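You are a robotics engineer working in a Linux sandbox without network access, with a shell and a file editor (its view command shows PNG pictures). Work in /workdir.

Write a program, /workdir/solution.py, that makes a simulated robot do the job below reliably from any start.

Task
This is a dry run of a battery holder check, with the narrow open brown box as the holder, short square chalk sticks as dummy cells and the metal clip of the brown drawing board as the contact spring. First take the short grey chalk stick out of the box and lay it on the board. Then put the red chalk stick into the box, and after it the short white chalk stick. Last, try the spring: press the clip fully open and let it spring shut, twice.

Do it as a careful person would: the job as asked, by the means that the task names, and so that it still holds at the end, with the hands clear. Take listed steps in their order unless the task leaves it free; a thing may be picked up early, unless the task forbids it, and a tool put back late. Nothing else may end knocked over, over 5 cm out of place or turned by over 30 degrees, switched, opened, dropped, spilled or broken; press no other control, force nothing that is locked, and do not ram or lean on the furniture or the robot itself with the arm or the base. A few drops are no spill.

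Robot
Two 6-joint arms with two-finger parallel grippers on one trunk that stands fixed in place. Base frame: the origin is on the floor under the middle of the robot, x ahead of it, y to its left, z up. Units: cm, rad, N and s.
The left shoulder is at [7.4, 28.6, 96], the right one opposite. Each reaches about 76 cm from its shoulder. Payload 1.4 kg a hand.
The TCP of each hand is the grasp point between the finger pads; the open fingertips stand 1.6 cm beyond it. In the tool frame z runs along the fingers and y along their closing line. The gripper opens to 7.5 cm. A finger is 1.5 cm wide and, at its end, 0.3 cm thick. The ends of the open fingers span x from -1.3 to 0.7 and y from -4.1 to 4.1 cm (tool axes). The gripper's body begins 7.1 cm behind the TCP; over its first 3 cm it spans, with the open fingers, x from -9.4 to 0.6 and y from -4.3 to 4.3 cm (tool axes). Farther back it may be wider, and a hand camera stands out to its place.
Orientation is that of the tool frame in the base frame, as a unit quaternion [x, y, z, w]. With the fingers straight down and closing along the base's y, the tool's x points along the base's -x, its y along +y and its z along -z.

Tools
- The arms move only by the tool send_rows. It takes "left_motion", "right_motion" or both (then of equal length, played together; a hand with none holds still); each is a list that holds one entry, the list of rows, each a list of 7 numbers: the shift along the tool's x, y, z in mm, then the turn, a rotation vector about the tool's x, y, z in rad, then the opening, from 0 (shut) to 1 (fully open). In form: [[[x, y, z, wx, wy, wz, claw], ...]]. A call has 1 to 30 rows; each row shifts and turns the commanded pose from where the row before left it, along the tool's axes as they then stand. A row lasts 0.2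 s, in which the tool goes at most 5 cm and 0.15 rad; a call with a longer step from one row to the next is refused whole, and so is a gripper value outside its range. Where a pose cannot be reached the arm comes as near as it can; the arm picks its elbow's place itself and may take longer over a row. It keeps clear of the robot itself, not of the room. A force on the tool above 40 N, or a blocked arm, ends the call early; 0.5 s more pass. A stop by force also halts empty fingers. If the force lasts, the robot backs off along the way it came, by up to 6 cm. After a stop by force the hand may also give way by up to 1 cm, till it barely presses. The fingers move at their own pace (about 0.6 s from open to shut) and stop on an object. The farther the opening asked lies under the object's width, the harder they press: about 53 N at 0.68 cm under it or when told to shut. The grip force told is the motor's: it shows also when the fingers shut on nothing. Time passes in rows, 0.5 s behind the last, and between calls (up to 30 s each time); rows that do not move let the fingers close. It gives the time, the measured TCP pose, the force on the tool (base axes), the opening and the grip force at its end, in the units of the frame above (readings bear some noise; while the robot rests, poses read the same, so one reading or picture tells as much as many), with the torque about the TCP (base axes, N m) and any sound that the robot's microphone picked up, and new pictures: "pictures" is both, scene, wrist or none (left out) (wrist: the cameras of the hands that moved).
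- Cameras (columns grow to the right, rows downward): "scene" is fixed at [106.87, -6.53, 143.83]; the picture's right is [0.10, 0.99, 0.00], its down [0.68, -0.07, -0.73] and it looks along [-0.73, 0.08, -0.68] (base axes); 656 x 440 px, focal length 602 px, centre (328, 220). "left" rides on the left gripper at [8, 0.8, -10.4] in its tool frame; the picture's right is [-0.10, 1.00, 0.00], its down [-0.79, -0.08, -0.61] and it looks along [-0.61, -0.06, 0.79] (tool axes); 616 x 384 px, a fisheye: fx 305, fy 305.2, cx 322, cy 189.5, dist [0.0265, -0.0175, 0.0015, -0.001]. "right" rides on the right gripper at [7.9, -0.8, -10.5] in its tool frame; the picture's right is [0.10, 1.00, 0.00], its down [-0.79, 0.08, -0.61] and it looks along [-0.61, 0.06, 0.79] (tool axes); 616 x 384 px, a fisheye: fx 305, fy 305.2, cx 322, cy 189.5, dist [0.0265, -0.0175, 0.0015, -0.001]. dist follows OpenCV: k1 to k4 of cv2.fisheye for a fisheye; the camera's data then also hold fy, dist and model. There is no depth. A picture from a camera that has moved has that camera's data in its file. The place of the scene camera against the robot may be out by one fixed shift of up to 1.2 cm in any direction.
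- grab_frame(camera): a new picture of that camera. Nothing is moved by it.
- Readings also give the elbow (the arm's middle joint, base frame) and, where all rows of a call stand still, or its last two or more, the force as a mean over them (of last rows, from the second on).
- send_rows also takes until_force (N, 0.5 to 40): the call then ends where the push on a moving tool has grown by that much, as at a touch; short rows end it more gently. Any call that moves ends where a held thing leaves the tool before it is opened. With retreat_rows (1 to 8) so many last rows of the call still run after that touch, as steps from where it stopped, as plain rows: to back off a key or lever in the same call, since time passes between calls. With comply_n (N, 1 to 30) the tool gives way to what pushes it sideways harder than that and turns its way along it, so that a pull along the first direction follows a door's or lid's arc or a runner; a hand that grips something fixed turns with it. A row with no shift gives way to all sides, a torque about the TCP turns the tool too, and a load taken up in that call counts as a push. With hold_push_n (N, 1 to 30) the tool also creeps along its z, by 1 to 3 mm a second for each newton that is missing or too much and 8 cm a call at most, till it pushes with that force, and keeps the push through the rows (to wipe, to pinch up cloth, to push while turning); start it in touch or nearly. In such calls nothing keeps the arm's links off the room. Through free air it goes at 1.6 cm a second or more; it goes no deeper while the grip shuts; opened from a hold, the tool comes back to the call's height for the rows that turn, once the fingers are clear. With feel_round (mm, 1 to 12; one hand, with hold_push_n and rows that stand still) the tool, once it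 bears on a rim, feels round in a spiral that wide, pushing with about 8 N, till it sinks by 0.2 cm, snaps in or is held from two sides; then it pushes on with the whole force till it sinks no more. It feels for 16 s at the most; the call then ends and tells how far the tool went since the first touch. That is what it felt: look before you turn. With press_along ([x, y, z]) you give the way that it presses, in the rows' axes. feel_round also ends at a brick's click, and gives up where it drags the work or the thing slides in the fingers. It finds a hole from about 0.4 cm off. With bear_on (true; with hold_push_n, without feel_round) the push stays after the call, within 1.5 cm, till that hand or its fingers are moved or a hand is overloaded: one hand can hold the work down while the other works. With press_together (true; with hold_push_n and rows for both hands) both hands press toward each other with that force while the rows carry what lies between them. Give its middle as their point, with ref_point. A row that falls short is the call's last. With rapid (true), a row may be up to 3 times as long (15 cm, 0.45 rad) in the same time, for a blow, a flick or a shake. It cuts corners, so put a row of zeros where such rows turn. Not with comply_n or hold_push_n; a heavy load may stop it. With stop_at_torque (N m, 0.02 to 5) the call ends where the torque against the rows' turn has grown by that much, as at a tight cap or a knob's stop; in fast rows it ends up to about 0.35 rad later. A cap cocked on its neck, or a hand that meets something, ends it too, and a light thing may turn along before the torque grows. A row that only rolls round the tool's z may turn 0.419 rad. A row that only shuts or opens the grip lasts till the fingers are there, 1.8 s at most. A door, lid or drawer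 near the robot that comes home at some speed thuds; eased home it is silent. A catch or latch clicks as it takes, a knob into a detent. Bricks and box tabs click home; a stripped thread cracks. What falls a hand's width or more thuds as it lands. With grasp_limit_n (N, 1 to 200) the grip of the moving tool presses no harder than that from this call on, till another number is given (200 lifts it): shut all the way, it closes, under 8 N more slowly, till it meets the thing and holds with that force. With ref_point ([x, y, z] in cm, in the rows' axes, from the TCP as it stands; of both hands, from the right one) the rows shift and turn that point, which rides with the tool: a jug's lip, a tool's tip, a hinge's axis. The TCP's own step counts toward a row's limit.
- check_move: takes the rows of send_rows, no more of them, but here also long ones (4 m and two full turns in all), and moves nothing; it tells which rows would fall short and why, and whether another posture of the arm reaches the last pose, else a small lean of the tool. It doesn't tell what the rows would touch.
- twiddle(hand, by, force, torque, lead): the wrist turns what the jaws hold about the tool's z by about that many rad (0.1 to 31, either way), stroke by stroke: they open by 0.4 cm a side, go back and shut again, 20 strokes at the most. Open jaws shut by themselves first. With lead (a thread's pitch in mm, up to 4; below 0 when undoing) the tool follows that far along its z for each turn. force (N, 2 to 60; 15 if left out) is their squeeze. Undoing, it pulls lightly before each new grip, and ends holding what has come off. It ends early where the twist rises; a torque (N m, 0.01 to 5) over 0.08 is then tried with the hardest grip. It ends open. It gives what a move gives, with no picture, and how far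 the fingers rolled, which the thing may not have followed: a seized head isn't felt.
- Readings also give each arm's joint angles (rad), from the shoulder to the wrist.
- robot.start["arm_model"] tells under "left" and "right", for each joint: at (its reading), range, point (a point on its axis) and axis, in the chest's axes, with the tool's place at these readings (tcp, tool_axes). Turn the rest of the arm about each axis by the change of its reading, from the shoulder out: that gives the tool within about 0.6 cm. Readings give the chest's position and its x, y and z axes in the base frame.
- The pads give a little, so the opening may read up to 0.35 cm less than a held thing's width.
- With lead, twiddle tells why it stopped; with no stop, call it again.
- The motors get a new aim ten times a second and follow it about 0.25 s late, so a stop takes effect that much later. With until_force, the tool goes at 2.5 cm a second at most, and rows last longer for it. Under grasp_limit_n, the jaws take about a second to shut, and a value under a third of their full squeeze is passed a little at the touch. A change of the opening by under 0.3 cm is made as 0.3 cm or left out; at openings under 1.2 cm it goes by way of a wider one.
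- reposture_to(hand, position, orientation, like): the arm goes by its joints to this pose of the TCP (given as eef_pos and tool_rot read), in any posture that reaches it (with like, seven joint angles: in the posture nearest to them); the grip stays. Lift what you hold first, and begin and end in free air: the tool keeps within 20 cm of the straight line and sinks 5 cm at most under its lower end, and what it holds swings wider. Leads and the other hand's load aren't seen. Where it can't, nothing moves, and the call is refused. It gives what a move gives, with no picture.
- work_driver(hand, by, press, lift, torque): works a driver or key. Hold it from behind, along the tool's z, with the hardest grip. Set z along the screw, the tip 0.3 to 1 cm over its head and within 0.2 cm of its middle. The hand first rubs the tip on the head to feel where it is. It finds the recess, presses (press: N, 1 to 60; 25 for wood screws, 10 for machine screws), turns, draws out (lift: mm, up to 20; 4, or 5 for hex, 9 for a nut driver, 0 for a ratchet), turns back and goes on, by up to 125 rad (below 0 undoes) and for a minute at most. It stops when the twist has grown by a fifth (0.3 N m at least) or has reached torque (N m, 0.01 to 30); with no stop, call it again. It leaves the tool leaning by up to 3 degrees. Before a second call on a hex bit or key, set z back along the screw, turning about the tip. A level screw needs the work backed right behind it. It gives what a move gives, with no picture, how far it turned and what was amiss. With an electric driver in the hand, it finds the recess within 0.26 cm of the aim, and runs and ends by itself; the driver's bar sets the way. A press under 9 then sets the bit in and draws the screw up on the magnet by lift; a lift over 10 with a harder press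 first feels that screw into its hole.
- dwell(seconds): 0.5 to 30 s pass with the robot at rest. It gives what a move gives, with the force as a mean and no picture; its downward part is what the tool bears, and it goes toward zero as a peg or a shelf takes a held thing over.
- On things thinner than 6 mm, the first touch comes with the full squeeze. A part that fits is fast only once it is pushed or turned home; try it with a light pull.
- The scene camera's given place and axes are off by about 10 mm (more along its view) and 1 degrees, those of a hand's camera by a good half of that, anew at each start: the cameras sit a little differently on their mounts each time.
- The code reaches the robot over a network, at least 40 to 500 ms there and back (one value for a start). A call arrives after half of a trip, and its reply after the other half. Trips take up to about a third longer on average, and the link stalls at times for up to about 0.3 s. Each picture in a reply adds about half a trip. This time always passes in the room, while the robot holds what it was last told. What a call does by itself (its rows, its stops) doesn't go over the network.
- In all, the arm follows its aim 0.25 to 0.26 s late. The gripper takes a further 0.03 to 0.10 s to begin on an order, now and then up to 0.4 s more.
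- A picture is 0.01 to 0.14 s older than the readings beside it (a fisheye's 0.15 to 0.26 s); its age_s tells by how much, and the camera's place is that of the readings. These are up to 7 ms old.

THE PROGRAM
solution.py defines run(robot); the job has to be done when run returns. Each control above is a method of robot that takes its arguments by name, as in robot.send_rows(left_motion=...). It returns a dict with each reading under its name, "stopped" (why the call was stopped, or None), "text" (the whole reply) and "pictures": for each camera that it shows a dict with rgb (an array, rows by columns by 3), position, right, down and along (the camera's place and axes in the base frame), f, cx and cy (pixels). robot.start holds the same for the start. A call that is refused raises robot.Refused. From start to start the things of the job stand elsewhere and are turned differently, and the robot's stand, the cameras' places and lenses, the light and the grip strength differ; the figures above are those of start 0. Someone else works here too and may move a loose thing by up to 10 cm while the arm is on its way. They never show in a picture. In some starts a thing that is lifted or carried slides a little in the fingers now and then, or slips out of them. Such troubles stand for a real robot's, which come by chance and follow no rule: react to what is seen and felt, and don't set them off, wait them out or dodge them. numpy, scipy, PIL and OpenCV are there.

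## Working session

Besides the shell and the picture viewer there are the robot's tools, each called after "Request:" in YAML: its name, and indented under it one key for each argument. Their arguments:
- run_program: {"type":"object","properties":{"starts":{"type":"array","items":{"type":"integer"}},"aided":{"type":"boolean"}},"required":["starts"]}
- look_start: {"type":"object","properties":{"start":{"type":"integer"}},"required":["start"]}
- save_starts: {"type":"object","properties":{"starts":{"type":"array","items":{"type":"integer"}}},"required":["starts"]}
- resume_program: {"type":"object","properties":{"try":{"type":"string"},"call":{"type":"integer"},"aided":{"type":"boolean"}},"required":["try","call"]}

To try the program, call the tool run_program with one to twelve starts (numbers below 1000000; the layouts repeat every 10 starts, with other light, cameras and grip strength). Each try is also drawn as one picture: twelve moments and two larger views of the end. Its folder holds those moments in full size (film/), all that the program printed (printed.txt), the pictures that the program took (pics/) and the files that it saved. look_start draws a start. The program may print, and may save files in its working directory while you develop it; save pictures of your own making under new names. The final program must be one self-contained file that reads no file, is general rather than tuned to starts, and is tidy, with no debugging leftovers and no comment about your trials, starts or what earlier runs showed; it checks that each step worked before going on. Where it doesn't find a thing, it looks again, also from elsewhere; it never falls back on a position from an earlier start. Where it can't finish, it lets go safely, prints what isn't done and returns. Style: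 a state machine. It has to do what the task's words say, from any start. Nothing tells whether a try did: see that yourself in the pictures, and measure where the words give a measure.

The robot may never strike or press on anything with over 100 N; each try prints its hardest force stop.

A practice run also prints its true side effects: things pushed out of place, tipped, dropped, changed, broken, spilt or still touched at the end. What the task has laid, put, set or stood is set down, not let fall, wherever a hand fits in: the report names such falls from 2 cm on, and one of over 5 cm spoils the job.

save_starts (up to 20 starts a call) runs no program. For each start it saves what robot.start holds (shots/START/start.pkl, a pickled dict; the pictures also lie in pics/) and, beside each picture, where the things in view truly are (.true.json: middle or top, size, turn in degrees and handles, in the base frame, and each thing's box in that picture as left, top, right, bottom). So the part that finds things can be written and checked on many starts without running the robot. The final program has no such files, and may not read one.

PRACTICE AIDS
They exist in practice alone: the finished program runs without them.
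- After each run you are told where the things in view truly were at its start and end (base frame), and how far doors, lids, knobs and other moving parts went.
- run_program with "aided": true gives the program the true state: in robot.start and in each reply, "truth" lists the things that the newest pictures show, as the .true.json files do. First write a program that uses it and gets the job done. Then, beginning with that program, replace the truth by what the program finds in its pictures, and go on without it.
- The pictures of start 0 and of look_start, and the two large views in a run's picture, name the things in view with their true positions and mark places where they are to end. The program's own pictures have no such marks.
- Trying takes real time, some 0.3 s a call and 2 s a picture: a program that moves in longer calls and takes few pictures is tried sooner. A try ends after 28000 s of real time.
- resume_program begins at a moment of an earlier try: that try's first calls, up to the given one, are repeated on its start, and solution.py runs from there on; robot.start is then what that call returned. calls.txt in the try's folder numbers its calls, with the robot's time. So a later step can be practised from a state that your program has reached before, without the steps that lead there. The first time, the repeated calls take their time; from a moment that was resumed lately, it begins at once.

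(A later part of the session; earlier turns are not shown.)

```bash
cd /workdir; cat src/b_views.py
```

```text
# ---------------------------------------------------------------------------------- pictures

class View:
    """A picture with its camera model and the best estimate of where it was taken from."""

    FISHEYE_RIM = 1.04

    def __init__(self, picture, side=None, q=None, opening=None):
        self.rgb, self.side, self.q, self.opening = picture["rgb"], side, q, opening
        self.focal = np.array([picture["f"], picture.get("fy", picture["f"])])
        self.centre = np.array([picture["cx"], picture["cy"]]) - 0.5
        self.distortion = picture["dist"] if picture.get("model") == "fisheye" else None
        self.told_place = np.array(picture["position"], float)
        self.told_axes = nearest_rotation(np.array([picture["right"], picture["down"], picture["along"]]).T)
        self.place, self.axes = self.told_place, self.told_axes
        self.tcp = self.tool = None
        self.own = np.zeros(6)  # shift and turn of this picture that the arm's model does not explain
        self.shown = np.ones(self.rgb.shape[:2], np.float32)

    def project(self, points):
        local = (points - self.place) @ self.axes
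        if self.distortion is None:
            scale = 1 / np.maximum(local[..., 2], 1e-3)
        else:
            off_axis = np.maximum(np.hypot(local[..., 0], local[..., 1]), 1e-9)
            angle = np.arctan2(off_axis, local[..., 2])
            bent = angle * np.polyval([*self.distortion[::-1], 1.0], np.minimum(angle, self.FISHEYE_RIM) ** 2)
            scale = bent / off_axis
        return self.centre + self.focal * local[..., :2] * scale[..., None]

    def sample(self, points, *images):
        """Values of the images at a 2-d array of points; zero outside the picture."""
        pixels = self.project(points).astype(np.float32)
        return [cv2.remap(image, pixels, None, cv2.INTER_LINEAR) for image in images]

    def mask_hand(self):
        """Marks what the fingers, the hand's body and the fisheye's dark rim cover."""
        self.shown[:] = 0
        cv2.circle(self.shown, np.int32(self.centre), int(self.FISHEYE_RIM * self.focal[0]), 1, -1)
        parts = [finger[i:i + 2].reshape(-1, 3) for finger in finger_sections(self.opening) for i in range(5)]
        parts += [cuboid(10.0, 1.0, 3.5) + [-4.3, y, -9.3] for y in np.arange(-5.0, 5.5)]
        for part in parts:
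            hull = cv2.convexHull(np.int32(np.round(self.project(self.tcp + part @ self.tool.T))))
            cv2.fillConvexPoly(self.shown, hull, 0)
            cv2.polylines(self.shown, [hull], True, 0, 5)

    @cached_property
    def colours(self):
        """How well each pixel fits each kind of surface, from 0 to 1."""
        r, g, b = cv2.split(cv2.GaussianBlur(self.rgb.astype(np.float32), (0, 0), 0.7) + 6)
        redness, yellowness = np.log(r / g), np.log(g / b)
        sure = (yellowness > 0.9) & (redness < 0.5) & (r > 70)
        table_r, table_gb = (np.median(r[sure]), np.median((g - b)[sure])) if sure.sum() > 500 else (190.0, 110.0)
        red = ramp(redness, 0.5, 0.68) * (1 - ramp(g / table_r, 0.42, 0.55))
        plain = 1 - ramp(redness + yellowness, 0.22, 0.4)
        glare = np.maximum(ramp(r / table_r, 0.95, 1.1), ramp((g - b) / table_gb, 0.45, 0.65))
        wood, light = (1 - red) * (1 - plain), b / table_r
        return {"table": wood * np.maximum(ramp(yellowness, 0.6, 0.9), glare),
                "brown": wood * (1 - ramp(yellowness, 0.45, 1.15)) * (1 - glare),
                "red": red,
                "metal": plain,
                "white": plain * ramp(light, 0.5, 0.7),
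                "grey": plain * ramp(light, 0.15, 0.25) * (1 - ramp(light, 0.85, 1.0))}

    def grain(self, grid):
        """The table's fine pattern on a grid of points, and where it can be trusted."""
        green, table, shown = self.sample(grid, self.rgb[..., 1].astype(np.float32), self.colours["table"], self.shown)
        cm_per_pixel = ((grid - self.place) ** 2).sum(-1) / (self.place[2] - grid[..., 2]) / self.focal[0]
        good = cv2.erode(np.float32((table > 0.5) & (shown > 0.99) & (cm_per_pixel < 0.32)), np.ones((5, 5)))
        level = np.log(green + 10) * good
        fine, coarse = (cv2.GaussianBlur(level, (0, 0), s) / (cv2.GaussianBlur(good, (0, 0), s) + 1e-6)
                        for s in (1.2, 6))
        return np.clip(fine - coarse, -0.1, 0.1) * good, good


def peak_offset(scores):
    """Sub-pixel offset of a correlation's peak from its middle, and its sharpness; None if there is no clear one."""
    i, j = np.unravel_index(scores.argmax(), scores.shape)
    if scores[i, j] < 0.55 or min(i, j) == 0 or max(i, j) == len(scores) - 1:
        return None
    near = scores[i - 1:i + 2, j - 1:j + 2].astype(float)
    slope = np.array([near[2, 1] - near[0, 1], near[1, 2] - near[1, 0]]) / 2
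    twist = (near[2, 2] + near[0, 0] - near[2, 0] - near[0, 2]) / 4
    bend = -np.array([[np.diff(near[:, 1], 2)[0], twist], [twist, np.diff(near[1], 2)[0]]])
    if np.linalg.eigvalsh(bend)[0] < 1e-4:
        return None
    offset = np.array([i, j]) - len(scores) // 2 + np.clip(np.linalg.solve(bend, slope), -1, 1)
    return offset, np.linalg.cholesky(bend / (1.05 - near[1, 1])).T


def match_grain(first, second, table_z, reach):
    """Patches of table seen in both views: their rays in each camera's frame, and their weights."""
    cell, half = 0.1, 20
    grid = flat_grid(first.place + 10 * first.axes[:, 2], 24, cell, table_z)
    (one, one_good), (two, two_good) = first.grain(grid), second.grain(grid)
    wide = half + int(reach / cell)
    found = []
    for i, j in itertools.product(range(wide, len(grid) - wide, half), repeat=2):
        patch = np.s_[i - half:i + half, j - half:j + half]
        if min(one_good[patch].mean(), two_good[patch].mean()) > 0.8:
            around = two[i - wide:i + wide, j - wide:j + wide]
            peak = peak_offset(cv2.matchTemplate(around, one[patch], cv2.TM_CCOEFF_NORMED))
            if peak:
                found.append((grid[i, j], grid[i, j] + cell * np.r_[peak[0], 0], peak[1] * 3 / cell))
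    if len(found) < 8:
        return None
    here, there, weights = map(np.array, zip(*found))
    return (here - first.place) @ first.axes, (there - second.place) @ second.axes, weights


def flat_grid(centre, half_size, cell, z):
    steps = np.arange(-half_size, half_size, cell)
    return np.stack(np.meshgrid(centre[0] + steps, centre[1] + steps, [z], indexing="ij"), -1)[:, :, 0]


def fingertip_pixels(views):
    """The two open fingers' apexes, from pictures in which only the background changes; None if unclear."""
    view = views[-1]
    brightest = np.max([cv2.GaussianBlur(v.rgb[..., 0].astype(np.float32), (0, 0), 0.6) for v in views], axis=0)
    expected, apexes = view.project(view.tcp + apex_points(view.opening) @ view.tool.T), []
    for x, y in np.int32(expected):
        window = brightest[y - 50:y + 50, x - 50:x + 50]
        finger, background = np.percentile(window, 3), np.median(window[:25])
        _, labels, stats, _ = cv2.connectedComponentsWithStats(np.uint8(window < 0.6 * finger + 0.4 * background))
        if background < 1.5 * finger + 15 or len(stats) < 2:
            return None
        rows, columns = np.nonzero(labels == 1 + stats[1:, cv2.CC_STAT_AREA].argmax())
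        top = rows.min()
        column = columns[rows < top + 3].mean()
        pointed = np.sum(rows == top + 3) < 12 and 7 < np.sum(rows == top + 12) < 20
        if top == 0 or abs(column - 50) > 36 or not pointed:
            return None
        apexes.append([x - 50 + column, y - 50 + top - 0.5])
    span, expected_span = complex(*np.diff(apexes, axis=0)[0]), complex(*np.diff(expected, axis=0)[0])
    size, tilt = abs(span / expected_span), np.angle(span / expected_span)
    return np.array(apexes) if abs(size - 1) < 0.15 and abs(tilt) < 0.05 else None


def apex_points(opening):
    return (FINGER_APEX + [0, opening / 2, 0]) * [[1, -1, 1], [1, 1, 1]]


class Survey:
    """Bundle adjustment of both arms' joint offsets, the cameras' places and the table's height."""

    ARM_SPREAD = [0.02, 0.03, 0.04, 0.06, 0.06, 0.05] + [0.7] * 3 + [0.012] * 3  # joints, mount shift, mount turn
    WRIST_SPREAD = [0.1] * 3 + [0.004] * 3
    SCENE_SPREAD = [1.5] * 3 + [0.025] * 3
    SLOTS = {"left": 1, "right": 13}
    SHARED = 25

    def __init__(self, kinematics):
        self.kinematics, self.scene = kinematics, None
        self.views, self.matches, self.fingertips = [], {}, {}
        self.shared = np.zeros(self.SHARED)  # the table's height, then each arm's twelve numbers
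        self.scene_height = None

    @property
    def table_z(self):
        return TABLE_GUESS + self.shared[0]

    def arm(self, side):
        """Joint offsets, and the shift and turn of the camera on its mount."""
        return np.split(self.shared[self.SLOTS[side]:self.SLOTS[side] + 12], [6, 9])

    def begin(self, scene):
        self.scene, self.views = scene, [scene]

    def knows(self, side):
        """Whether the fingertips were seen and three of the hand's pictures are tied to others."""
        return side in self.fingertips and len({view for view, _ in self.matches if view.side == side}) >= 3

    def set_scale(self, scale):
        """Takes in that things on the table look `scale` times their true size to the scene camera."""
        self.scene_height = (self.scene.place[2] - self.table_z) / scale
        self.adjust()

    def scene_view(self, picture):
        view = View(picture)
        view.place, view.axes = self.scene.place, self.scene.axes
        return view

    def add(self, view):
        """Ties a wrist picture to the scene picture and to its neighbours."""
        apart = [(np.linalg.norm(other.place - view.place), i) for i, other in enumerate(self.views) if other.side]
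        partners = [self.scene] + [self.views[i] for distance, i in sorted(apart) if 2 < distance < 25][:2]
        known = sum(other.side == view.side for other, _ in self.matches)
        self.views.append(view)
        for reach in (7.0, 1.5, 0.5) if known < 4 else (2.0, 0.5):
            for other in partners:
                self.matches.pop((view, other), None)
                match = match_grain(view, other, self.table_z, reach)
                if match:
                    self.matches[view, other] = match
            misfits = self.adjust()
        for other in partners:
            if misfits.get((view, other), 0) > 1.5:
                del self.matches[view, other]
                self.adjust()
        self.find_fingertips(view.side)
        view.mask_hand()

    def find_fingertips(self, side):
        """Fixes the camera's place on the hand by where it sees the fingertips."""
        views = [view for view in self.views if view.side == side and view.opening > FULL_OPENING - 0.1]
        if views[-1:] == self.views[-1:] and (len(views) < 6 or side not in self.fingertips):
            pixels = fingertip_pixels(views)
            if pixels is not None:
                self.fingertips[side] = views[-1], pixels
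                self.adjust()

    def pose(self, view):
        """Updates a view's pose. Returns the derivative of its shift and turn by the shared numbers."""
        derivative = np.zeros((6, self.SHARED))
        place, axes = view.told_place, view.told_axes
        if view.side:
            offsets, shift, twist = self.arm(view.side)
            read_tcp, read_tool = self.kinematics[view.side].forward(view.q)
            tcp, tool, joint_axes, joint_points = self.kinematics[view.side].chain(view.q + offsets)
            place = tcp + tool @ (read_tool.T @ (place - read_tcp) + shift)
            axes = tool @ turn(twist) @ read_tool.T @ axes
            slot = self.SLOTS[view.side]
            derivative[:, slot:slot + 6] = np.vstack([np.cross(joint_axes, place - joint_points).T, joint_axes.T])
            derivative[:, slot + 6:slot + 12] = np.kron(np.eye(2), tool)
            view.tcp, view.tool = place + view.own[:3] + turn(view.own[3:]) @ (tcp - place), turn(view.own[3:]) @ tool
        view.place, view.axes = place + view.own[:3], turn(view.own[3:]) @ axes
        return derivative

    def adjust(self):
        """Robust Gauss-Newton steps over all that was seen. Returns each pair of views' typical misfit."""
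        spread = np.concatenate([[2.0], self.ARM_SPREAD * 2]
                                + [self.WRIST_SPREAD if view.side else self.SCENE_SPREAD for view in self.views])
        columns = {view: self.SHARED + 6 * i + np.arange(6) for i, view in enumerate(self.views)}
        misfits = {}
        for tolerance in (12, 5, 2, 1.2, 1.2):
            derivatives = {view: self.pose(view) for view in self.views}
            terms = list(self.anchors())
            for pair, (*rays, weights) in self.matches.items():
                gap, jacobian = self.table_gap(pair, rays, derivatives)
                gap = np.einsum("nij,nj->ni", weights, gap)
                size = np.linalg.norm(gap, axis=1)
                misfits[pair], trust = np.median(size), 1 / np.hypot(1, size / tolerance)
                jacobian = (weights @ jacobian * trust[:, None, None]).reshape(2 * len(gap), -1)
                terms.append((np.r_[:self.SHARED, columns[pair[0]], columns[pair[1]]],
                              (gap * trust[:, None]).ravel(), jacobian))
            values = np.concatenate([self.shared] + [view.own for view in self.views])
            normal, gradient = np.diag(spread ** -2), values / spread ** 2
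            for used, residual, jacobian in terms:
                normal[np.ix_(used, used)] += jacobian.T @ jacobian
                gradient[used] += jacobian.T @ residual
            values = values - np.linalg.solve(normal, gradient)
            self.shared = values[:self.SHARED]
            for view in self.views:
                view.own = values[columns[view]]
        for view in self.views:
            self.pose(view)
        return misfits

    def table_gap(self, pair, rays, derivatives):
        """How far apart matched rays meet the table, with the derivative by the shared and both views' numbers."""
        gap, shared, own = 0, 0, []
        for view, local, sign in zip(pair, rays, (1, -1)):
            ray = local @ view.axes.T
            slope, drop = ray / ray[:, 2:], self.table_z - view.place[2]
            gap = gap + sign * (view.place + slope * drop)[:, :2]
            by_shift = sign * (np.eye(3) - slope[:, :, None] * UP)[:, :2]
            own.append(np.concatenate([by_shift, -by_shift @ skew(slope * drop)], axis=2))
            shared = shared + own[-1] @ derivatives[view]
            shared[:, :, 0] += sign * slope[:, :2]
        return gap, np.concatenate([shared] + own, axis=2)

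    def anchors(self):
        """The scale from the board's size and the fingertips' pixels, as (columns, residual, derivative)."""
        if self.scene_height:
            spread = 0.3
            residual = self.scene.place[2] - self.table_z - self.scene_height
            yield [0, self.SHARED + 2], np.array([residual]) / spread, np.array([[-1.0, 1.0]]) / spread
        for side, (view, pixels) in self.fingertips.items():
            spread, step = 0.7, 1e-3
            tips = view.tcp + apex_points(view.opening) @ view.tool.T
            seen = view.project(tips)
            motions = [np.tile(axis, (2, 1)) for axis in view.tool.T]
            motions += [np.cross(axis, tips - view.place) for axis in view.tool.T]
            jacobian = np.array([(view.project(tips - step * motion) - seen).ravel() / step for motion in motions]).T
            yield self.SLOTS[side] + np.arange(6, 12), (seen - pixels).ravel() / spread, jacobian / spread
```

```bash
cd /workdir; cat src/c_things.py
```

```text
# ------------------------------------------------------------------------------------ things

@dataclass(frozen=True)
class Kind:
    name: str
    colour: str
    length: float
    width: float
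    height: float


STICK_SIDE = 0.63
GREY = Kind("grey stick", "grey", 4.7, STICK_SIDE, STICK_SIDE)
RED = Kind("red stick", "red", 6.5, STICK_SIDE, STICK_SIDE)
WHITE = Kind("white stick", "white", 5.6, STICK_SIDE, STICK_SIDE)
STICKS = (GREY, RED, WHITE)
BOX = Kind("box", "brown", 15.0, 5.0, 1.8)
BOARD = Kind("board", "brown", 35.0, 25.0, 0.4)
BOX_WALL = 0.15
HOMES = {GREY: BOARD, RED: BOX, WHITE: BOX}

# The clip, in the board's frame.
CLIP_PARTS = [(14.5, 0.0, 5.0, 9.0, 1.9), (16.7, 0.0, 1.8, 5.8, 3.3)]  # x, y, length, width, height: jaw and tail
CLIP_TOUCH = (17.25, 0.0, 3.25)
CLIP_STROKE = (0.62, 1.25)  # how far the tail's edge goes outward and down
JAW_WIDTH, JAW_SHUT = 9.0, 1.3


@dataclass(frozen=True, eq=False)
class Thing:
    """A block that lies flat, with the middle of its underside at `foot` and its length along `yaw`."""

    kind: Kind
    foot: np.ndarray
    yaw: float
    score: float = 0.0
    seen: float = 0.0
    scale: float = 1.0

    def world(self, local):
        return self.foot + np.asarray(local) @ turn(self.yaw * UP).T

    def local(self, points):
        return (points - self.foot) @ turn(self.yaw * UP)

    def at_height(self, z):
        return replace(self, foot=np.r_[self.foot[:2], z])

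    def corners(self):
        return self.world(self.scale * cuboid(self.kind.length, self.kind.width, self.kind.height))

    def inset(self, points):
        """How far inside the footprint the points lie; negative outside."""
        return ([self.kind.length / 2, self.kind.width / 2] - np.abs(self.local(points)[..., :2])).min(-1)

    def gap(self, points):
        """Distance from the block of the nearest of the points; negative if one is inside or under it."""
        local = self.local(points)
        beyond = np.c_[np.abs(local[:, :2]) - [self.kind.length / 2, self.kind.width / 2],
                       local[:, 2] - self.kind.height]
        return (np.linalg.norm(np.maximum(beyond, 0), axis=1) + np.minimum(beyond.max(1), 0)).min()

    def part(self, x, y, length, width, height):
        return Thing(Kind("part", "", length, width, height), self.world([x, y, 0]), self.yaw)


def outline(view, corners):
    """Points around a convex body's outline as the view sees it, at its middle height, with outward normals."""
    level = (corners[:, 2].min() + corners[:, 2].max()) / 2
    flat = view.place + (corners - view.place) * ((view.place[2] - level) / (view.place[2] - corners[:, 2:]))
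    hull = flat[cv2.convexHull(np.float32(flat[:, :2]), returnPoints=False).ravel()]
    edges = np.roll(hull, -1, axis=0) - hull
    lengths = np.linalg.norm(edges, axis=1)
    points, normals = [], []
    for start, edge, length in zip(hull, edges, lengths):
        if length > 0.015 * lengths.sum():
            count = max(5, int(120 * length / lengths.sum()))
            points.append(start + np.linspace(0.12, 0.88, count)[:, None] * edge)
            normals.append(np.tile(np.cross(edge, UP) / length, (count, 1)))
    return np.vstack(points), np.vstack(normals)


def hidden(view, thing, points, box):
    """Which points of a thing's outline the clip or a wall of the box may hide from the view."""
    if thing.kind is BOARD:
        return np.abs(thing.local(points)[:, 1]) < JAW_WIDTH / 2 + 1
    if box is None:
        return np.zeros(len(points), bool)
    rim_z = box.foot[2] + BOX.height
    at_rim = points + (view.place - points) * ((rim_z - points[:, 2:]) / (view.place[2] - points[:, 2:]))
    return np.where(box.inset(points) > -0.3, box.inset(at_rim) < 0.35, box.inset(at_rim) > -0.2)


def fit(view, thing, reach, box=None, free_scale=False):
    """Moves a thing till its outline lies on the edges of its colour, and scores the match."""
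    colour = view.colours[thing.kind.colour]
    band = 0.25 if thing.kind.width < 1 else 0.4
    cell = band / 6
    for span in np.maximum(reach * np.array([1, 1, 0.5, 0.3, 0.2]), 0.3):
        points, normals = outline(view, thing.corners())
        steps = cell * np.arange(-round(span / cell) - 6, round(span / cell) + 7)
        value, shown = view.sample(points[:, None] + steps[:, None] * normals[:, None], colour, view.shown)
        drop = cv2.filter2D(value, -1, np.float32([[1, 2, 3, 4, 5, 6, 0, -6, -5, -4, -3, -2, -1]]) / 21)
        drop = (drop * (cv2.erode(shown, np.ones((1, 13))) > 0.99) * (1 - 0.25 * (steps / span) ** 2))[:, 6:-6]
        offset = steps[6:-6][drop.argmax(1)]
        used = (drop.max(1) > 0.22) & ~hidden(view, thing, points, box)
        arms = points - thing.foot
        rows = np.c_[normals[:, :2], np.cross(arms, normals)[:, 2], (arms * normals).sum(1) * free_scale][used]
        change = np.zeros(4)
        for tolerance in span * np.array([2, 0.6, 0.3, 0.2]):
            weighted = rows.T / (1 + ((offset[used] - rows @ change) / tolerance) ** 2)
            change = np.linalg.solve(weighted @ rows + np.diag([0.3, 0.3, 1, 1]), weighted @ offset[used])
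        thing = replace(thing, foot=thing.foot + [*change[:2], 0], yaw=thing.yaw + change[2],
                        scale=thing.scale * (1 + change[3]))
    return scored(view, thing, box)


def scored(view, thing, box=None):
    """The thing with how much of its outline the view shows, and how well its four sides match there."""
    points, normals = outline(view, thing.corners())
    steps = np.array([-0.3, 0.4]) if thing.kind.width < 1 else np.array([-0.6, 0.6])
    value, shown = view.sample(points[:, None] + steps[:, None] * normals[:, None],
                               view.colours[thing.kind.colour], view.shown)
    known = (shown.min(1) > 0.99) & ~hidden(view, thing, points, box)
    sides = np.round((np.arctan2(normals[:, 1], normals[:, 0]) - thing.yaw) / (np.pi / 2)) % 4
    contrast = value[:, 0] - value[:, 1]
    matches = [contrast[side].mean() for side in known & (sides == np.arange(4)[:, None]) if side.sum() > 2] or [0.0]
    return replace(thing, score=0.6 * np.mean(matches) + 0.4 * min(matches), seen=known.mean())


def candidates(view, kind, middle, half_size, table_z, count=4):
    """The places in a square of the table that look most like the kind of thing."""
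    cell, ring = (0.2, 0.6) if kind.width < 1 else (kind.length / 35, kind.length / 10)
    grid = flat_grid(middle, half_size, cell, table_z + kind.height / 2)
    value, shown = view.sample(grid, view.colours[kind.colour], view.shown)
    signed = (2 * value - 1) * shown
    size = int((np.hypot(kind.length, kind.width) / 2 + 2 * ring) / cell)
    stencil = np.stack(np.meshgrid(*[cell * np.arange(-size, size + 1)] * 2, [0], indexing="ij"), -1)[:, :, 0]
    yaws, scores = np.linspace(0, np.pi, 30, endpoint=False), []
    for yaw in yaws:
        inset = Thing(kind, np.zeros(3), yaw).inset(stencil)
        inside, around = inset >= 0, (inset < -ring / 2) & (inset > -1.5 * ring)
        kernel = np.float32(inside / inside.sum() - around / around.sum())
        scores.append(cv2.filter2D(signed, -1, kernel, borderType=cv2.BORDER_CONSTANT))
    best, best_yaw = np.max(scores, axis=0), yaws[np.argmax(scores, axis=0)]
    for _ in range(count):
        at = np.unravel_index(best.argmax(), best.shape)
        if best[at] > 0.6:
            yield Thing(kind, np.r_[grid[at][:2], table_z], best_yaw[at])
        best[np.linalg.norm(grid - grid[at], axis=-1) < kind.length / 2] = 0


def board_grid(board, along, across, height):
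    return board.world(np.stack(np.meshgrid(along, across, [height], indexing="ij"), -1)[:, :, 0])


def facing_clip(view, board):
    """The board, turned so that its yaw points to the end that shows more metal."""
    def metal(turned):
        return view.sample(board_grid(turned, np.arange(12.5, 16, 0.5), np.arange(-3, 3.5), 1.0),
                           view.colours["metal"])[0].mean()

    return max((board, replace(board, yaw=wrap(board.yaw + np.pi))), key=metal)


def jaw_height(view, board):
    """How high the clip's jaw stands over the table, from how wide it looks to a camera above it."""
    cell = 0.04
    grid = board_grid(board, np.arange(10.0, 16.0, 0.1), np.arange(-8.0, 8.0, cell), JAW_SHUT)
    metal, = view.sample(grid, view.colours["metal"] * view.shown)
    width = max(np.sort((metal > 0.5).sum(1))[-3:].mean() * cell, cell)
    camera = view.place[2] - board.foot[2]
    return camera - (camera - JAW_SHUT) * JAW_WIDTH / width
```

```bash
cd /workdir; cat src/d_arm.py
```

```text
# -------------------------------------------------------------------------------------- arms

class Setback(Exception):
    """A step did not work and has to be tried again."""


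@dataclass(frozen=True, eq=False)
class Stance:
    """Where the point between the fingertips is to be, and how the hand is to stand there."""

    tip: np.ndarray
    heading: float
    pitch: float = 0.0
    roll: float = 0.0

    @property
    def tool(self):
        return attitude(self.heading, self.pitch, self.roll)

    def moved(self, shift):
        return replace(self, tip=self.tip + shift)

    def at_height(self, z):
        return self.moved((z - self.tip[2]) * UP)

    def fingers(self, opening):
        """Points all over the fingers' lower ends."""
        sections = finger_sections(opening)[:, :4]
        rings = np.concatenate(np.linspace(sections[:, :-1], sections[:, 1:], 6), axis=1)
        points = np.linspace(rings[:, :, :2], rings[:, :, 2:], 6).reshape(-1, 3)
        return self.tip + (points - TIP) @ self.tool.T

    def resting_on(self, z, opening):
        return self.moved((z - self.fingers(opening)[:, 2].min()) * UP)


class Arm:
    """One arm, steered by the true pose of its fingertips, with its joints' friction made up for."""

    FRICTION = np.radians([0.17, 0.8, 0.4, 0.25, 0.2, 0.3])  # how far each joint trails its aim
    WRIST_SWING = 1.95
    LEANS = sorted(itertools.product(np.arange(0, 0.75, 0.06), np.arange(0, 0.55, 0.06)),
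                   key=lambda lean: np.hypot(lean[0], 1.6 * lean[1]))

    def __init__(self, robot, side, survey):
        self.robot, self.side, self.survey = robot, side, survey
        self.kinematics = survey.kinematics[side]
        self.outside = 1 if side == "left" else -1
        self.read(robot.start)
        self.aim, self.aim_known, self.claw = self.q, False, FULL_OPENING
        self.own_shift = np.zeros(3)
        self.stance = Stance(self.tip, 0.0)

    def read(self, reply):
        self.reply = reply
        self.q = np.array(reply[f"{self.side}_joint angles"])[self.kinematics.joints]
        self.opening = reply[f"{self.side}_gripper_width"]

    @property
    def offsets(self):
        return self.survey.arm(self.side)[0]

    @property
    def tip(self):
        return self.pose(self.q)[0]

    def pose(self, q):
        tcp, tool = self.kinematics.forward(q + self.offsets)
        return tcp + tool @ TIP + self.own_shift, tool

    def solve(self, stance):
        seed = self.q.copy()
        seed[0], seed[5] = self.kinematics.bearing(stance.tip), wrap(self.kinematics.bearing(stance.tip) - stance.heading)
        return self.kinematics.inverse(stance.tip - self.own_shift - stance.tool @ TIP, stance.tool, seed, self.offsets)

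    def reaching(self, stance, headroom=0.0, keep_pitch=False):
        """The stance with the least further lean that brings it, and the way up from it, into reach; or None."""
        outward = wrap(self.kinematics.bearing(stance.tip) - stance.heading)
        if abs(outward) > self.WRIST_SWING:
            return None
        for pitch, roll in self.LEANS:
            if not (keep_pitch and pitch) and stance.pitch + pitch < 0.8:
                leaned = replace(stance, pitch=stance.pitch + pitch, roll=stance.roll + np.copysign(roll, outward))
                if all(self.solve(leaned.moved(rise * UP)) is not None for rise in {headroom, 0.0}):
                    return leaned
        return None

    def joints_for(self, stance):
        leaned = self.reaching(stance)
        if leaned is None:
            raise Setback(f"a pose is out of the {self.side} arm's reach")
        return self.solve(leaned)

    def path(self, first, last, speed):
        """Joint angles, row by row, that take the fingertips along a straight line."""
        (start, start_tool), (end, end_tool) = self.pose(first), self.pose(last)
        angle = max(np.linalg.norm(turn_vector(end_tool @ start_tool.T)), np.abs(last - first).max() / 1.2)
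        count = int(np.ceil(max(np.linalg.norm(end - start) / (speed * ROW_TIME), angle / 0.11, 1)))
        for share in np.arange(1, count + 1) / count:
            q = first + share * (last - first)
            for _ in range(4):
                tcp, tool, axes, points = self.kinematics.chain(q + self.offsets)
                tip = tcp + tool @ TIP
                error = start + share * (end - start) - tip - self.own_shift
                q = q + np.linalg.pinv(np.cross(axes, tip - points).T) @ error
                q = np.clip(q, self.kinematics.low, self.kinematics.high)
            yield q

    def eased(self, aims):
        """The aims, with more put between those that lie too far apart for one row."""
        for first, last in zip([self.aim] + aims, aims):
            (start, start_tool), (end, end_tool) = self.kinematics.forward(first), self.kinematics.forward(last)
            size = max(np.linalg.norm(end - start) / 4.0, np.linalg.norm(turn_vector(end_tool @ start_tool.T)) / 0.135)
            yield from np.linspace(first, last, int(size) + 2)[1:]

    def send(self, aims, **options):
        """Plays joint aims as rows. Raises Setback if the arm does not get through them."""
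        aims = list(self.eased(aims))
        while aims:
            rows, poses = [], [self.kinematics.forward(aim) for aim in [self.aim] + aims[:30]]
            for (start, start_tool), (end, end_tool) in zip(poses, poses[1:]):
                step = np.r_[10 * (end - start) @ start_tool, turn_vector(start_tool.T @ end_tool)]
                rows.append([*step.tolist(), self.claw / FULL_OPENING])
            self.read(self.robot.send_rows(**{f"{self.side}_motion": [rows]}, **options))
            self.aim, aims = aims[:30][-1], aims[30:]
            if self.reply["stopped"] or "out of reach" in self.reply["text"]:
                self.aim, self.aim_known, self.stance = self.q, False, replace(self.stance, tip=self.tip)
                raise Setback(self.reply["stopped"] or f"the {self.side} arm fell short")

    def go(self, *stances, speed=12.0, opening=None):
        """Moves through the stances on straight lines and comes to rest."""
        self.claw = self.claw if opening is None else opening
        q, lead, aims = self.q, np.clip(self.aim - self.q, -self.FRICTION, self.FRICTION), []
        for goal in [self.joints_for(stance) for stance in stances]:
            for step in self.path(q, goal, speed):
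                lead = np.clip(lead + 5 * (step - q), -self.FRICTION, self.FRICTION)
                q = step
                aims.append(q + lead)
        self.stance = stances[-1]
        self.send(aims + aims[-1:])

    def travel(self, stance, level, **options):
        """Goes to a stance, crossing no lower than the given height."""
        way = []
        if np.linalg.norm((stance.tip - self.tip)[:2]) > 2 or abs(stance.heading - self.stance.heading) > 0.3:
            ends = (replace(self.stance, tip=self.tip), stance)
            way = [end.at_height(level) for end in ends if end.tip[2] < level - 0.3]
        self.go(*way, stance, **options)

    def bear(self, stance, speed):
        """Moves the aim on to a stance beyond what the fingers touch, without letting up."""
        self.send(list(self.path(self.aim, self.joints_for(stance), speed)))

    def touch_down(self, stance):
        """Lowers the fingertips till they bear lightly on what is under them. Returns how far above the stance."""
        self.go(stance.moved(0.8 * UP), stance.moved(-1.1 * UP), speed=4.0)
        if self.tip[2] < stance.tip[2] - 0.6:
            self.bear(stance.moved(-2.0 * UP), 4.0)
        return self.tip[2] - stance.tip[2]

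    def let_up(self):
        self.send([self.q])

    def set_opening(self, opening, **options):
        self.claw = opening
        self.send([self.aim] * 4, **options)

    def rise(self, z, **options):
        here = replace(self.stance, tip=self.tip)
        self.go(here.at_height(max(z, here.tip[2])), **options)

    def settle_aim(self):
        """Makes the commanded pose known again by an absolute move to where the hand is. Only in free air."""
        tcp, tool = self.kinematics.forward(self.q)
        self.aim, like = self.q, np.zeros(7)
        like[self.kinematics.joints] = self.q
        self.read(self.robot.reposture_to(hand=self.side, position=tcp.tolist(), like=like.tolist(),
                                          orientation=Rotation.from_matrix(tool).as_quat().tolist()))
        self.aim_known = True

    def park(self):
        rest = Stance(self.kinematics.points[0] + [19, 10 * self.outside, 5], 0.0)
        if np.linalg.norm(self.tip - rest.tip) > 3:
            self.travel(rest, self.survey.table_z + 10, speed=15.0, opening=FULL_OPENING)

    def picture(self):
        """A picture from the resting hand, placed by the arm's model."""
        self.send([self.aim], pictures="wrist")
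        view = View(self.reply["pictures"][self.side], self.side, self.q, self.opening)
        self.survey.pose(view)
        view.mask_hand()
        return view

    def surveyed_picture(self):
        """A picture whose place is refined by the table's grain, and the hand's with it."""
        view = self.picture()
        self.survey.add(view)
        self.own_shift = self.own_shift + view.tcp + view.tool @ TIP - self.tip
        return view
```

```bash
cd /workdir; cat src/e_bench.py; cat dev/debug.py
```

```text
# ------------------------------------------------------------------------ what lies where

class Bench:
    """The latest known places of the things on the table. The board's yaw points to its clip."""

    SURE, LIKELY = 0.6, 0.3

    def __init__(self, survey):
        self.survey, self.things = survey, {}
        self.held = None

    def support_z(self, point):
        rises = [rise for kind, rise in ((BOX, BOX_WALL), (BOARD, BOARD.height))
                 if kind in self.things and self.things[kind].inset(point) > 0]
        return self.survey.table_z + max(rises, default=0.0)

    def refit(self, view, thing, reach):
        if thing.kind not in STICKS:
            return fit(view, thing.at_height(self.survey.table_z), reach)
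        return fit(view, thing.at_height(self.support_z(thing.foot)), reach, self.things.get(BOX))

    def sightings(self, view, kind, middle, half_size):
        """What looks like the kind of thing in a square of the table, the most convincing first."""
        found = [self.refit(view, guess, 0.6 if kind in STICKS else 1.5)
                 for guess in candidates(view, kind, middle, half_size, self.survey.table_z)]
        if kind is BOARD:
            found = [facing_clip(view, board) for board in found]
        found = [thing for thing in found if thing.score > self.LIKELY and thing.seen > 0.3 and self.plausible(thing)]
        return sorted(found, key=lambda thing: -thing.score)

    def plausible(self, thing):
        if min(arm.radius(thing.foot) for arm in self.survey.kinematics.values()) > FARTHEST:
            return False
        if thing.kind not in STICKS:
            return True
        on_clip = thing.kind is not RED and any(part.inset(thing.foot) > -0.5 for part in self.clip_parts())
        return not on_clip and all(other.inset(thing.foot) < 0 for other in self.other_sticks(thing.kind)
                                   if other.score > self.SURE)

    def update(self, view):
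        """Follows the things that a wrist picture shows well, and forgets those that have left their place."""
        for kind in (BOARD, BOX, *STICKS):
            thing = self.things.get(kind)
            if thing is None or kind is self.held or np.linalg.norm((thing.foot - view.place)[:2]) > 20 + kind.length / 2:
                continue
            fitted = self.refit(view, thing, 1.2)
            if fitted.seen < (0.2 if kind is BOARD else 0.45):
                continue
            if fitted.score > self.SURE:
                self.things[kind] = fitted
            elif not self.discover(view, kind, thing.foot, 14) and fitted.seen > 0.7 and fitted.score < self.LIKELY:
                del self.things[kind]

    def discover(self, view, kind, middle, half_size):
        """Takes the thing's place from a picture if that is beyond doubt."""
        for thing in self.sightings(view, kind, middle, half_size + kind.length / 2)[:1]:
            if thing.score > self.SURE and thing.seen > 0.45:
                self.things[kind] = thing
                return True
        return False

    def other_sticks(self, kind):
        return [self.things[other] for other in STICKS if other is not kind and other in self.things]

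    def clip_parts(self):
        return [self.things[BOARD].part(*part) for part in CLIP_PARTS] if BOARD in self.things else []

    def obstacles(self, kind):
        """All that stands up around a stick."""
        things = self.other_sticks(kind) + self.clip_parts()
        if BOX in self.things:
            x, y = (BOX.length - BOX_WALL) / 2, (BOX.width - BOX_WALL) / 2
            things += [self.things[BOX].part(sign * x, 0, BOX_WALL, BOX.width, BOX.height) for sign in (-1, 1)]
            things += [self.things[BOX].part(0, sign * y, BOX.length, BOX_WALL, BOX.height) for sign in (-1, 1)]
        return things

    def in_place(self, kind):
        """Whether a stick lies wholly in or on what it is meant for."""
        stick, home = self.things.get(kind), self.things.get(HOMES[kind])
        if stick is None or home is None:
            return False
        return home.inset(stick.corners()).min() > (1.0 if home.kind is BOARD else -0.1)


def clearance(points, obstacles):
    return min((obstacle.gap(points) for obstacle in obstacles), default=np.inf)


@dataclass(frozen=True)
class Grip:
    """How to take a stick: `ahead` is how far its middle lies beyond the fingertips."""

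    stance: Stance
    opening: float
    ahead: float


def plan_grip(arm, bench, stick):
    """The reachable grip across a stick that leaves the fingers most room."""
    obstacles, options = bench.obstacles(stick.kind), []
    if BOARD in bench.things and bench.things[BOARD].inset(stick.foot) < 0:
        obstacles.append(bench.things[BOARD])
    for heading in (wrap(stick.yaw), wrap(stick.yaw + np.pi)):
        facing = np.cos(heading - arm.kinematics.bearing(stick.foot)) > 0.7
        least_pitch = 0.3 if stick.kind is GREY and facing else 0.0
        middle = arm.reaching(Stance(stick.foot, heading, least_pitch), headroom=LOW_HOVER)
        if middle is None:
            continue
        for ahead, opening in itertools.product(np.arange(-1.5, 1.6, 0.25), (2.8, 2.0, 1.5)):
            stance = middle.moved(-ahead * unit(heading)).resting_on(stick.foot[2], opening)
            room = min(clearance(stance.fingers(opening), obstacles), 0.8)
            merit = (room + 0.15 * opening - 0.2 * abs(ahead) - abs(middle.roll)
                     - 0.05 * abs(heading - arm.stance.heading))
            options.append((merit, Grip(stance, opening, ahead)))
    if not options:
        raise Setback(f"the {stick.kind.name} is out of reach")
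    return max(options, key=lambda option: option[0])[1]


def plan_into_box(arm, bench, kind, grip):
    """The stance that lays the held stick along the box, clear of all else and toward one end."""
    box, obstacles, options = bench.things[BOX], bench.obstacles(kind), []
    floor = bench.support_z(box.foot)
    for heading, end in itertools.product((wrap(box.yaw), wrap(box.yaw + np.pi)), (-1, 1)):
        farthest = box.world([4.0 * end, 0, 0]) + [0.7, 0, 0] - grip.ahead * unit(heading)
        leaned = arm.reaching(Stance(farthest, heading, grip.stance.pitch), LOW_HOVER)
        if leaned is None:
            continue
        for along, across in itertools.product(np.arange(0, 4.3, 0.25), np.arange(-1.25, 1.3, 0.25)):
            stick = Thing(kind, box.world([along * end, across, BOX_WALL]), heading)
            stance = replace(leaned, tip=stick.foot - grip.ahead * unit(heading)).resting_on(floor, STICK_SIDE)
            edges = np.linspace(stick.corners()[:4], stick.corners()[4:], 20).reshape(-1, 3)
            rooms = np.array([clearance(edges, obstacles), clearance(stance.fingers(RELEASE_OPENING), obstacles)])
            merit = (min(rooms.min(), 0.8) + 0.1 * np.minimum(rooms, 1.2).sum() + 0.15 * along * (kind is RED)
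                     - 0.5 * abs(leaned.roll) - 3 * (leaned.pitch - grip.stance.pitch)
                     - 0.02 * abs(heading - arm.stance.heading))
            options.append((merit, stance))
    if not options:
        raise Setback("the box is out of reach")
    return max(options, key=lambda option: option[0])[1]


def plan_onto_board(arm, bench, kind, grip):
    """The reachable stance that lays the held stick nearest to the board's middle."""
    board, obstacles = bench.things[BOARD], bench.obstacles(kind)
    spots = [board.world([x, y, BOARD.height]) for x in np.arange(-12, 12.1, 1.5) for y in np.arange(-7.5, 7.6, 1.5)]
    spots = sorted((spot for spot in spots if clearance(spot[None], obstacles) > 5.5),
                   key=lambda spot: -board.inset(spot) + 0.01 * np.linalg.norm(spot - board.foot))
    for more_pitch in (0.0, 0.12, 0.25):
        for spot in spots:
            heading = arm.kinematics.bearing(spot)
            stance = Stance(spot - grip.ahead * unit(heading), heading, grip.stance.pitch + more_pitch)
            if all(arm.solve(stance.moved(shift)) is not None for shift in (LOW_HOVER * UP, unit(heading))):
                return stance.resting_on(spot[2], STICK_SIDE)
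    raise Setback("the board is out of reach")




# ---- development only
import pickle, time
np.set_printoptions(precision=2,suppress=True,linewidth=220)
OUT=open('out.txt','w'); VIEWS=[]
NAMES={'willow charcoal box':BOX,'grey pastel stick':GREY,'sanguine pastel stick':RED,'white pastel stick':WHITE,'drawing board':BOARD}
def say(*a): print(*a,file=OUT,flush=True)
def show(t): return '%s %.1f %.1f y%.0f s%.2f v%.2f'%(t.kind.name[:4],t.foot[0],t.foot[1],np.degrees(t.yaw),t.score,t.seen)
def DEBUG(tag,*a):
    if tag=='look':
        view,job=a; S=job.survey
        say('  look#%d t%.0f'%(len(VIEWS),job.arm.reply['time_s']),job.arm.tip-[0,0,S.table_z],'err',job.arm.tip-job.arm.stance.tip,'m',[len(m[2]) for k,m in S.matches.items() if k[0] is view],'tz %.2f'%S.table_z,'|',' | '.join(show(t) for t in job.bench.things.values()))
        tr=[t for t in job.arm.reply.get('truth',[]) if t['name'] in NAMES and 'centre' in t]
        if tr: say('      true:',' | '.join('%s %s y%s t%s'%(t['name'][:4],t['centre'],t['yaw'],t.get('tilt')) for t in tr))
        VIEWS.append(dict(pic=job.arm.reply['pictures'][view.side],side=view.side,q=view.q,opening=view.opening,place=view.place,axes=view.axes,tcp=view.tcp,tool=view.tool,table_z=S.table_z,things={t.kind.name:(t.foot,t.yaw,t.score) for t in job.bench.things.values()},truth=tr,held=job.bench.held and job.bench.held.name))
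    else: say('  ',tag,*[show(x) if isinstance(x,Thing) else np.round(x,2) for x in a])
def _wrap(name):
    f=getattr(Job,name)
    def g(self):
        a=self.arm; say(name,self.kind and self.kind.name,'t%.0f'%a.reply['time_s'],'tip',a.tip-[0,0,self.survey.table_z],'w',a.opening,'hpr',np.degrees([a.stance.heading,a.stance.pitch,a.stance.roll]),'F',a.reply[a.side+'_force'])
        try: return f(self)
        except Exception as e: say('  !!',repr(e)); raise
    g.__name__=name; setattr(Job,name,g)
for _n in "begin choose_step recover finish give_up find_stick align_with_stick grasp lift carry set_down find_clip press_clip release_clip".split(): _wrap(_n)
_run=run
def run(robot):
    try: _run(robot)
    finally: pickle.dump(VIEWS,open('views.pkl','wb'))
```

```bash
cd /workdir; cat src/f_job.py
```

```text
# --------------------------------------------------------------------------------------- job

class Job:
    """The state machine: each state is a method that returns the next one, or None at the end."""

    TRIES = 10

    def __init__(self, robot):
        self.robot = robot
        kinematics = {side: Kinematics(robot.start, side) for side in ("left", "right")}
        self.survey = Survey(kinematics)
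        self.arms = {side: Arm(robot, side, self.survey) for side in kinematics}
        self.bench = Bench(self.survey)
        self.arm = self.arms["right"]
        self.kind = self.grip = self.target = None
        self.laid, self.presses, self.setbacks = [], 0, 0

    def run(self):
        state = self.begin
        while state:
            try:
                state = state()
            except (Setback, self.robot.Refused) as reason:
                print(f"setback in {state.__name__}: {reason}")
                self.setbacks += 1
                state = self.recover if self.setbacks <= self.TRIES else self.give_up

    # States of the job as a whole.

    def begin(self):
        for arm in self.arms.values():
            arm.park()
            arm.settle_aim()
        self.survey.begin(View(self.robot.grab_frame(camera="scene")["pictures"]["scene"]))
        for kind in (BOARD, BOX):
            self.bench.discover(self.survey.scene, kind, WORK_MIDDLE, WORK_HALF_SIZE)
        box = self.bench.things.get(BOX)
        self.calibrate(box.foot + [-8, -5, 0] if box else WORK_MIDDLE + [0, -18, 0])
        for kind in (BOARD, BOX, *STICKS):
            self.bench.things.pop(kind, None)
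            for view in self.survey.views:
                if self.bench.discover(view, kind, WORK_MIDDLE, WORK_HALF_SIZE):
                    break
        return self.choose_step

    def choose_step(self):
        self.kind = next((kind for kind in STICKS if kind not in self.laid), None)
        if self.kind:
            return self.find_stick
        return self.find_clip if self.presses < 2 else self.finish

    def recover(self):
        """Frees the hand and takes the job up again where it stands."""
        self.let_go()
        return self.choose_step if self.survey.views else self.begin

    def finish(self):
        for arm in self.arms.values():
            arm.park()
        print("The job is done.")

    def give_up(self):
        with suppress(Setback, self.robot.Refused):
            self.let_go()
            self.arm.park()
        undone = [f"{kind.name} to the {HOMES[kind].name}" for kind in STICKS if kind not in self.laid]
        print("Not done:", ", ".join(undone + [f"{2 - self.presses} of 2 presses of the clip"] * (self.presses < 2)))

    # States that move a stick.

    def find_stick(self):
        self.take_arm(self.arms["right"])
        self.inspect(self.kind)
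        if self.bench.in_place(self.kind):
            self.laid.append(self.kind)
            self.setbacks = 0
            return self.choose_step
        if HOMES[self.kind] not in self.bench.things:
            self.inspect(HOMES[self.kind])
            return self.find_stick
        return self.align_with_stick

    def align_with_stick(self):
        self.grip = plan_grip(self.arm, self.bench, self.known(self.kind))
        for _ in range(4):
            hover = self.grip.stance.moved(LOW_HOVER * UP)
            hover = hover.at_height(max(hover.tip[2], self.level_over(hover.tip, hover.tip)))
            self.arm.travel(hover, self.survey.table_z + HIGH_HOVER, speed=8.0, opening=self.grip.opening)
            self.look()
            self.grip = plan_grip(self.arm, self.bench, self.known(self.kind))
            if self.is_over(self.grip.stance):
                return self.grasp
        raise Setback(f"the hand does not come to rest over the {self.kind.name}")

    def grasp(self):
        self.arm.claw = self.grip.opening
        if self.arm.touch_down(self.grip.stance) > 0.9:
            raise Setback(f"the fingers do not get down beside the {self.kind.name}")
        self.arm.set_opening(0.0, grasp_limit_n=GRIP_FORCE)
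        self.check_hold()
        self.bench.held = self.kind
        return self.lift

    def lift(self):
        self.arm.rise(self.survey.table_z + LOW_HOVER, speed=4.0)
        self.look_at_hold()
        return self.carry

    def carry(self):
        plan = plan_onto_board if HOMES[self.kind] is BOARD else plan_into_box
        for attempt in range(5):
            self.known(HOMES[self.kind])
            self.target = plan(self.arm, self.bench, self.kind, self.grip)
            if attempt and self.is_over(self.target):
                return self.set_down
            level = self.level_over(self.arm.tip, self.target.tip)
            self.arm.travel(self.target.at_height(self.level_over(self.target.tip, self.target.tip)), level, speed=8.0)
            self.look_at_hold()
        raise Setback(f"the hand does not come to rest over the {HOMES[self.kind].name}")

    def set_down(self):
        if self.arm.touch_down(self.target) > 1.0:
            raise Setback(f"the {self.kind.name} does not get down to the {HOMES[self.kind].name}")
        self.release()
        return self.find_stick

    # States that try the clip.

    def find_clip(self):
        self.take_arm(self.arms["left"])
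        if BOARD not in self.bench.things:
            self.inspect(BOARD)
        self.calibrate(self.known(BOARD).world([BOARD.length / 2, 0, 0]))
        for attempt in range(5):
            board = self.known(BOARD)
            self.target = self.arm.reaching(Stance(board.world(CLIP_TOUCH), wrap(board.yaw)), headroom=LOW_HOVER)
            if self.target is None:
                raise Setback("the clip is out of reach")
            if attempt and self.is_over(self.target):
                return self.press_clip
            self.arm.travel(self.target.moved(2.0 * UP), self.survey.table_z + HIGH_HOVER, speed=8.0, opening=0.0)
            self.look()
        raise Setback("the hand does not come to rest over the clip")

    def press_clip(self):
        board = self.known(BOARD)
        self.arm.touch_down(self.target)
        shut = jaw_height(self.arm.picture(), board)
        heights = [self.arm.tip[2]]
        for depth in np.arange(2.0, DEEPEST_AIM, 1.0):
            share = ramp(heights[0] - heights[-1], -0.3, CLIP_STROKE[1])
            self.arm.bear(self.target.moved((0.2 + share * CLIP_STROKE[0]) * unit(board.yaw) - depth * UP), 3.0)
            heights.append(self.arm.tip[2])
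            rise = jaw_height(self.arm.picture(), board) - shut
            DEBUG("press", depth, board.local(self.arm.tip), rise)
            if heights[-1] < self.target.tip[2] - CLIP_STROKE[1] - 0.9:
                raise Setback("the fingers slid off the clip")
            if len(heights) > 2 and rise > 0.9 and heights[-3] - heights[-1] < 0.25:
                return self.release_clip
        raise Setback("the clip does not open fully")

    def release_clip(self):
        self.arm.go(self.target.moved(2.5 * UP), speed=20.0)
        height = jaw_height(self.look(), self.known(BOARD))
        DEBUG("released", height)
        if not abs(height - JAW_SHUT) < 0.6:
            raise Setback("the clip is not seen shut")
        self.presses += 1
        return self.choose_step

    # Looking.

    def look(self):
        view = self.arm.surveyed_picture()
        self.bench.update(view)
        DEBUG("look", view, self)
        return view

    def known(self, kind):
        if kind not in self.bench.things:
            raise Setback(f"the {kind.name} is not where it was")
        return self.bench.things[kind]

    def look_down_on(self, point, height, turned=0.0):
        heading = self.arm.kinematics.bearing(point) + turned
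        tip = np.r_[point[:2], self.survey.table_z + height] - 0.4 * height * unit(heading)
        self.arm.travel(Stance(tip, heading), self.survey.table_z + HIGH_HOVER, opening=FULL_OPENING)
        return self.look()

    def calibrate(self, point):
        """Takes pictures around a point till the arm and its camera are well known."""
        for shift, height, turned in CALIBRATION_VIEWS:
            if self.survey.knows(self.arm.side):
                return
            self.look_down_on(point + np.multiply(shift, [1, self.arm.outside, 1]), height, turned * self.arm.outside)
            self.take_scale()
        if not self.survey.knows(self.arm.side):
            raise Setback(f"the {self.arm.side} hand's pictures do not match the scene")

    def take_scale(self):
        boards = self.bench.sightings(self.survey.scene, BOARD, WORK_MIDDLE, WORK_HALF_SIZE + BOARD.length / 2)
        if boards and boards[0].score > Bench.SURE:
            self.survey.set_scale(fit(self.survey.scene, boards[0], 1.0, free_scale=True).scale)

    def inspect(self, kind):
        """Sees a thing from close by, searching the table for it if it is not where it was."""
        for point, turned in self.places_to_look(kind):
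            view = self.look_down_on(point, HIGH_HOVER, turned)
            if self.bench.discover(view, kind, point, 14):
                return
            self.bench.things.pop(kind, None)
        raise Setback(f"the {kind.name} is not to be seen")

    def places_to_look(self, kind):
        if kind in self.bench.things:
            yield self.bench.things[kind].foot, 0.0
        self.arm.park()
        scene = self.survey.scene_view(self.robot.grab_frame(camera="scene")["pictures"]["scene"])
        for big in (BOARD, BOX):
            self.bench.discover(scene, big, WORK_MIDDLE, WORK_HALF_SIZE)
        for thing in self.bench.sightings(scene, kind, WORK_MIDDLE, WORK_HALF_SIZE):
            yield thing.foot, 0.0

    def look_at_hold(self):
        """Checks that the stick is still held, and sees how far it has slid along the fingers."""
        self.check_hold()
        view, heading = self.look(), self.arm.stance.heading
        tip = view.tcp + view.tool @ TIP
        stick = fit(view, Thing(self.kind, tip + self.grip.ahead * unit(heading), heading), 1.2)
        DEBUG("hold", stick, (stick.foot - tip) @ unit(heading), self.grip.ahead)
        if stick.score > Bench.SURE:
            self.grip = replace(self.grip, ahead=(stick.foot - tip) @ unit(heading))
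        self.bench.things[self.kind] = Thing(self.kind, tip + self.grip.ahead * unit(heading), heading)

    # Handling.

    def take_arm(self, arm):
        if arm is not self.arm:
            self.arm.park()
            self.arm = arm

    def is_over(self, stance):
        return (np.linalg.norm((stance.tip - self.arm.tip)[:2]) < 0.8
                and abs(stance.heading - self.arm.stance.heading) < 0.15)

    def level_over(self, start, end):
        """The lowest height at which a held stick clears the box and the clip between two points."""
        way = np.linspace(start, end, 40)
        near_clip = any(part.inset(way).max() > -3.5 for part in self.bench.clip_parts()[1:])
        return self.survey.table_z + (OVER_CLIP if near_clip else LOW_HOVER)

    def check_hold(self):
        if not 0.25 < self.arm.opening < 1.0:
            raise Setback(f"the {self.kind.name} is not held")

    def release(self):
        heading = self.arm.stance.heading
        self.bench.things[self.kind] = Thing(self.kind, self.arm.tip + self.grip.ahead * unit(heading), heading)
        self.bench.held = None
        self.arm.let_up()
        self.arm.set_opening(RELEASE_OPENING)
        self.arm.rise(self.survey.table_z + LOW_HOVER, speed=4.0)

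    def let_go(self):
        """Sets down what the hand holds, right where it is, and lifts the hand into free air."""
        if self.bench.held and self.arm.opening > 0.25:
            here = replace(self.arm.stance, tip=self.arm.tip)
            self.arm.touch_down(here.resting_on(self.bench.support_z(here.tip), STICK_SIDE))
            self.release()
        elif self.bench.held:
            self.bench.things[self.kind] = Thing(self.kind, self.arm.tip, self.arm.stance.heading)
        elif self.arm.opening > 0.1:
            self.arm.set_opening(max(self.arm.opening, RELEASE_OPENING))
        self.bench.held = None
        self.arm.rise(self.survey.table_z + HIGH_HOVER, speed=6.0)
        if not self.arm.aim_known:
            self.arm.settle_aim()


def run(robot):
    Job(robot).run()
```

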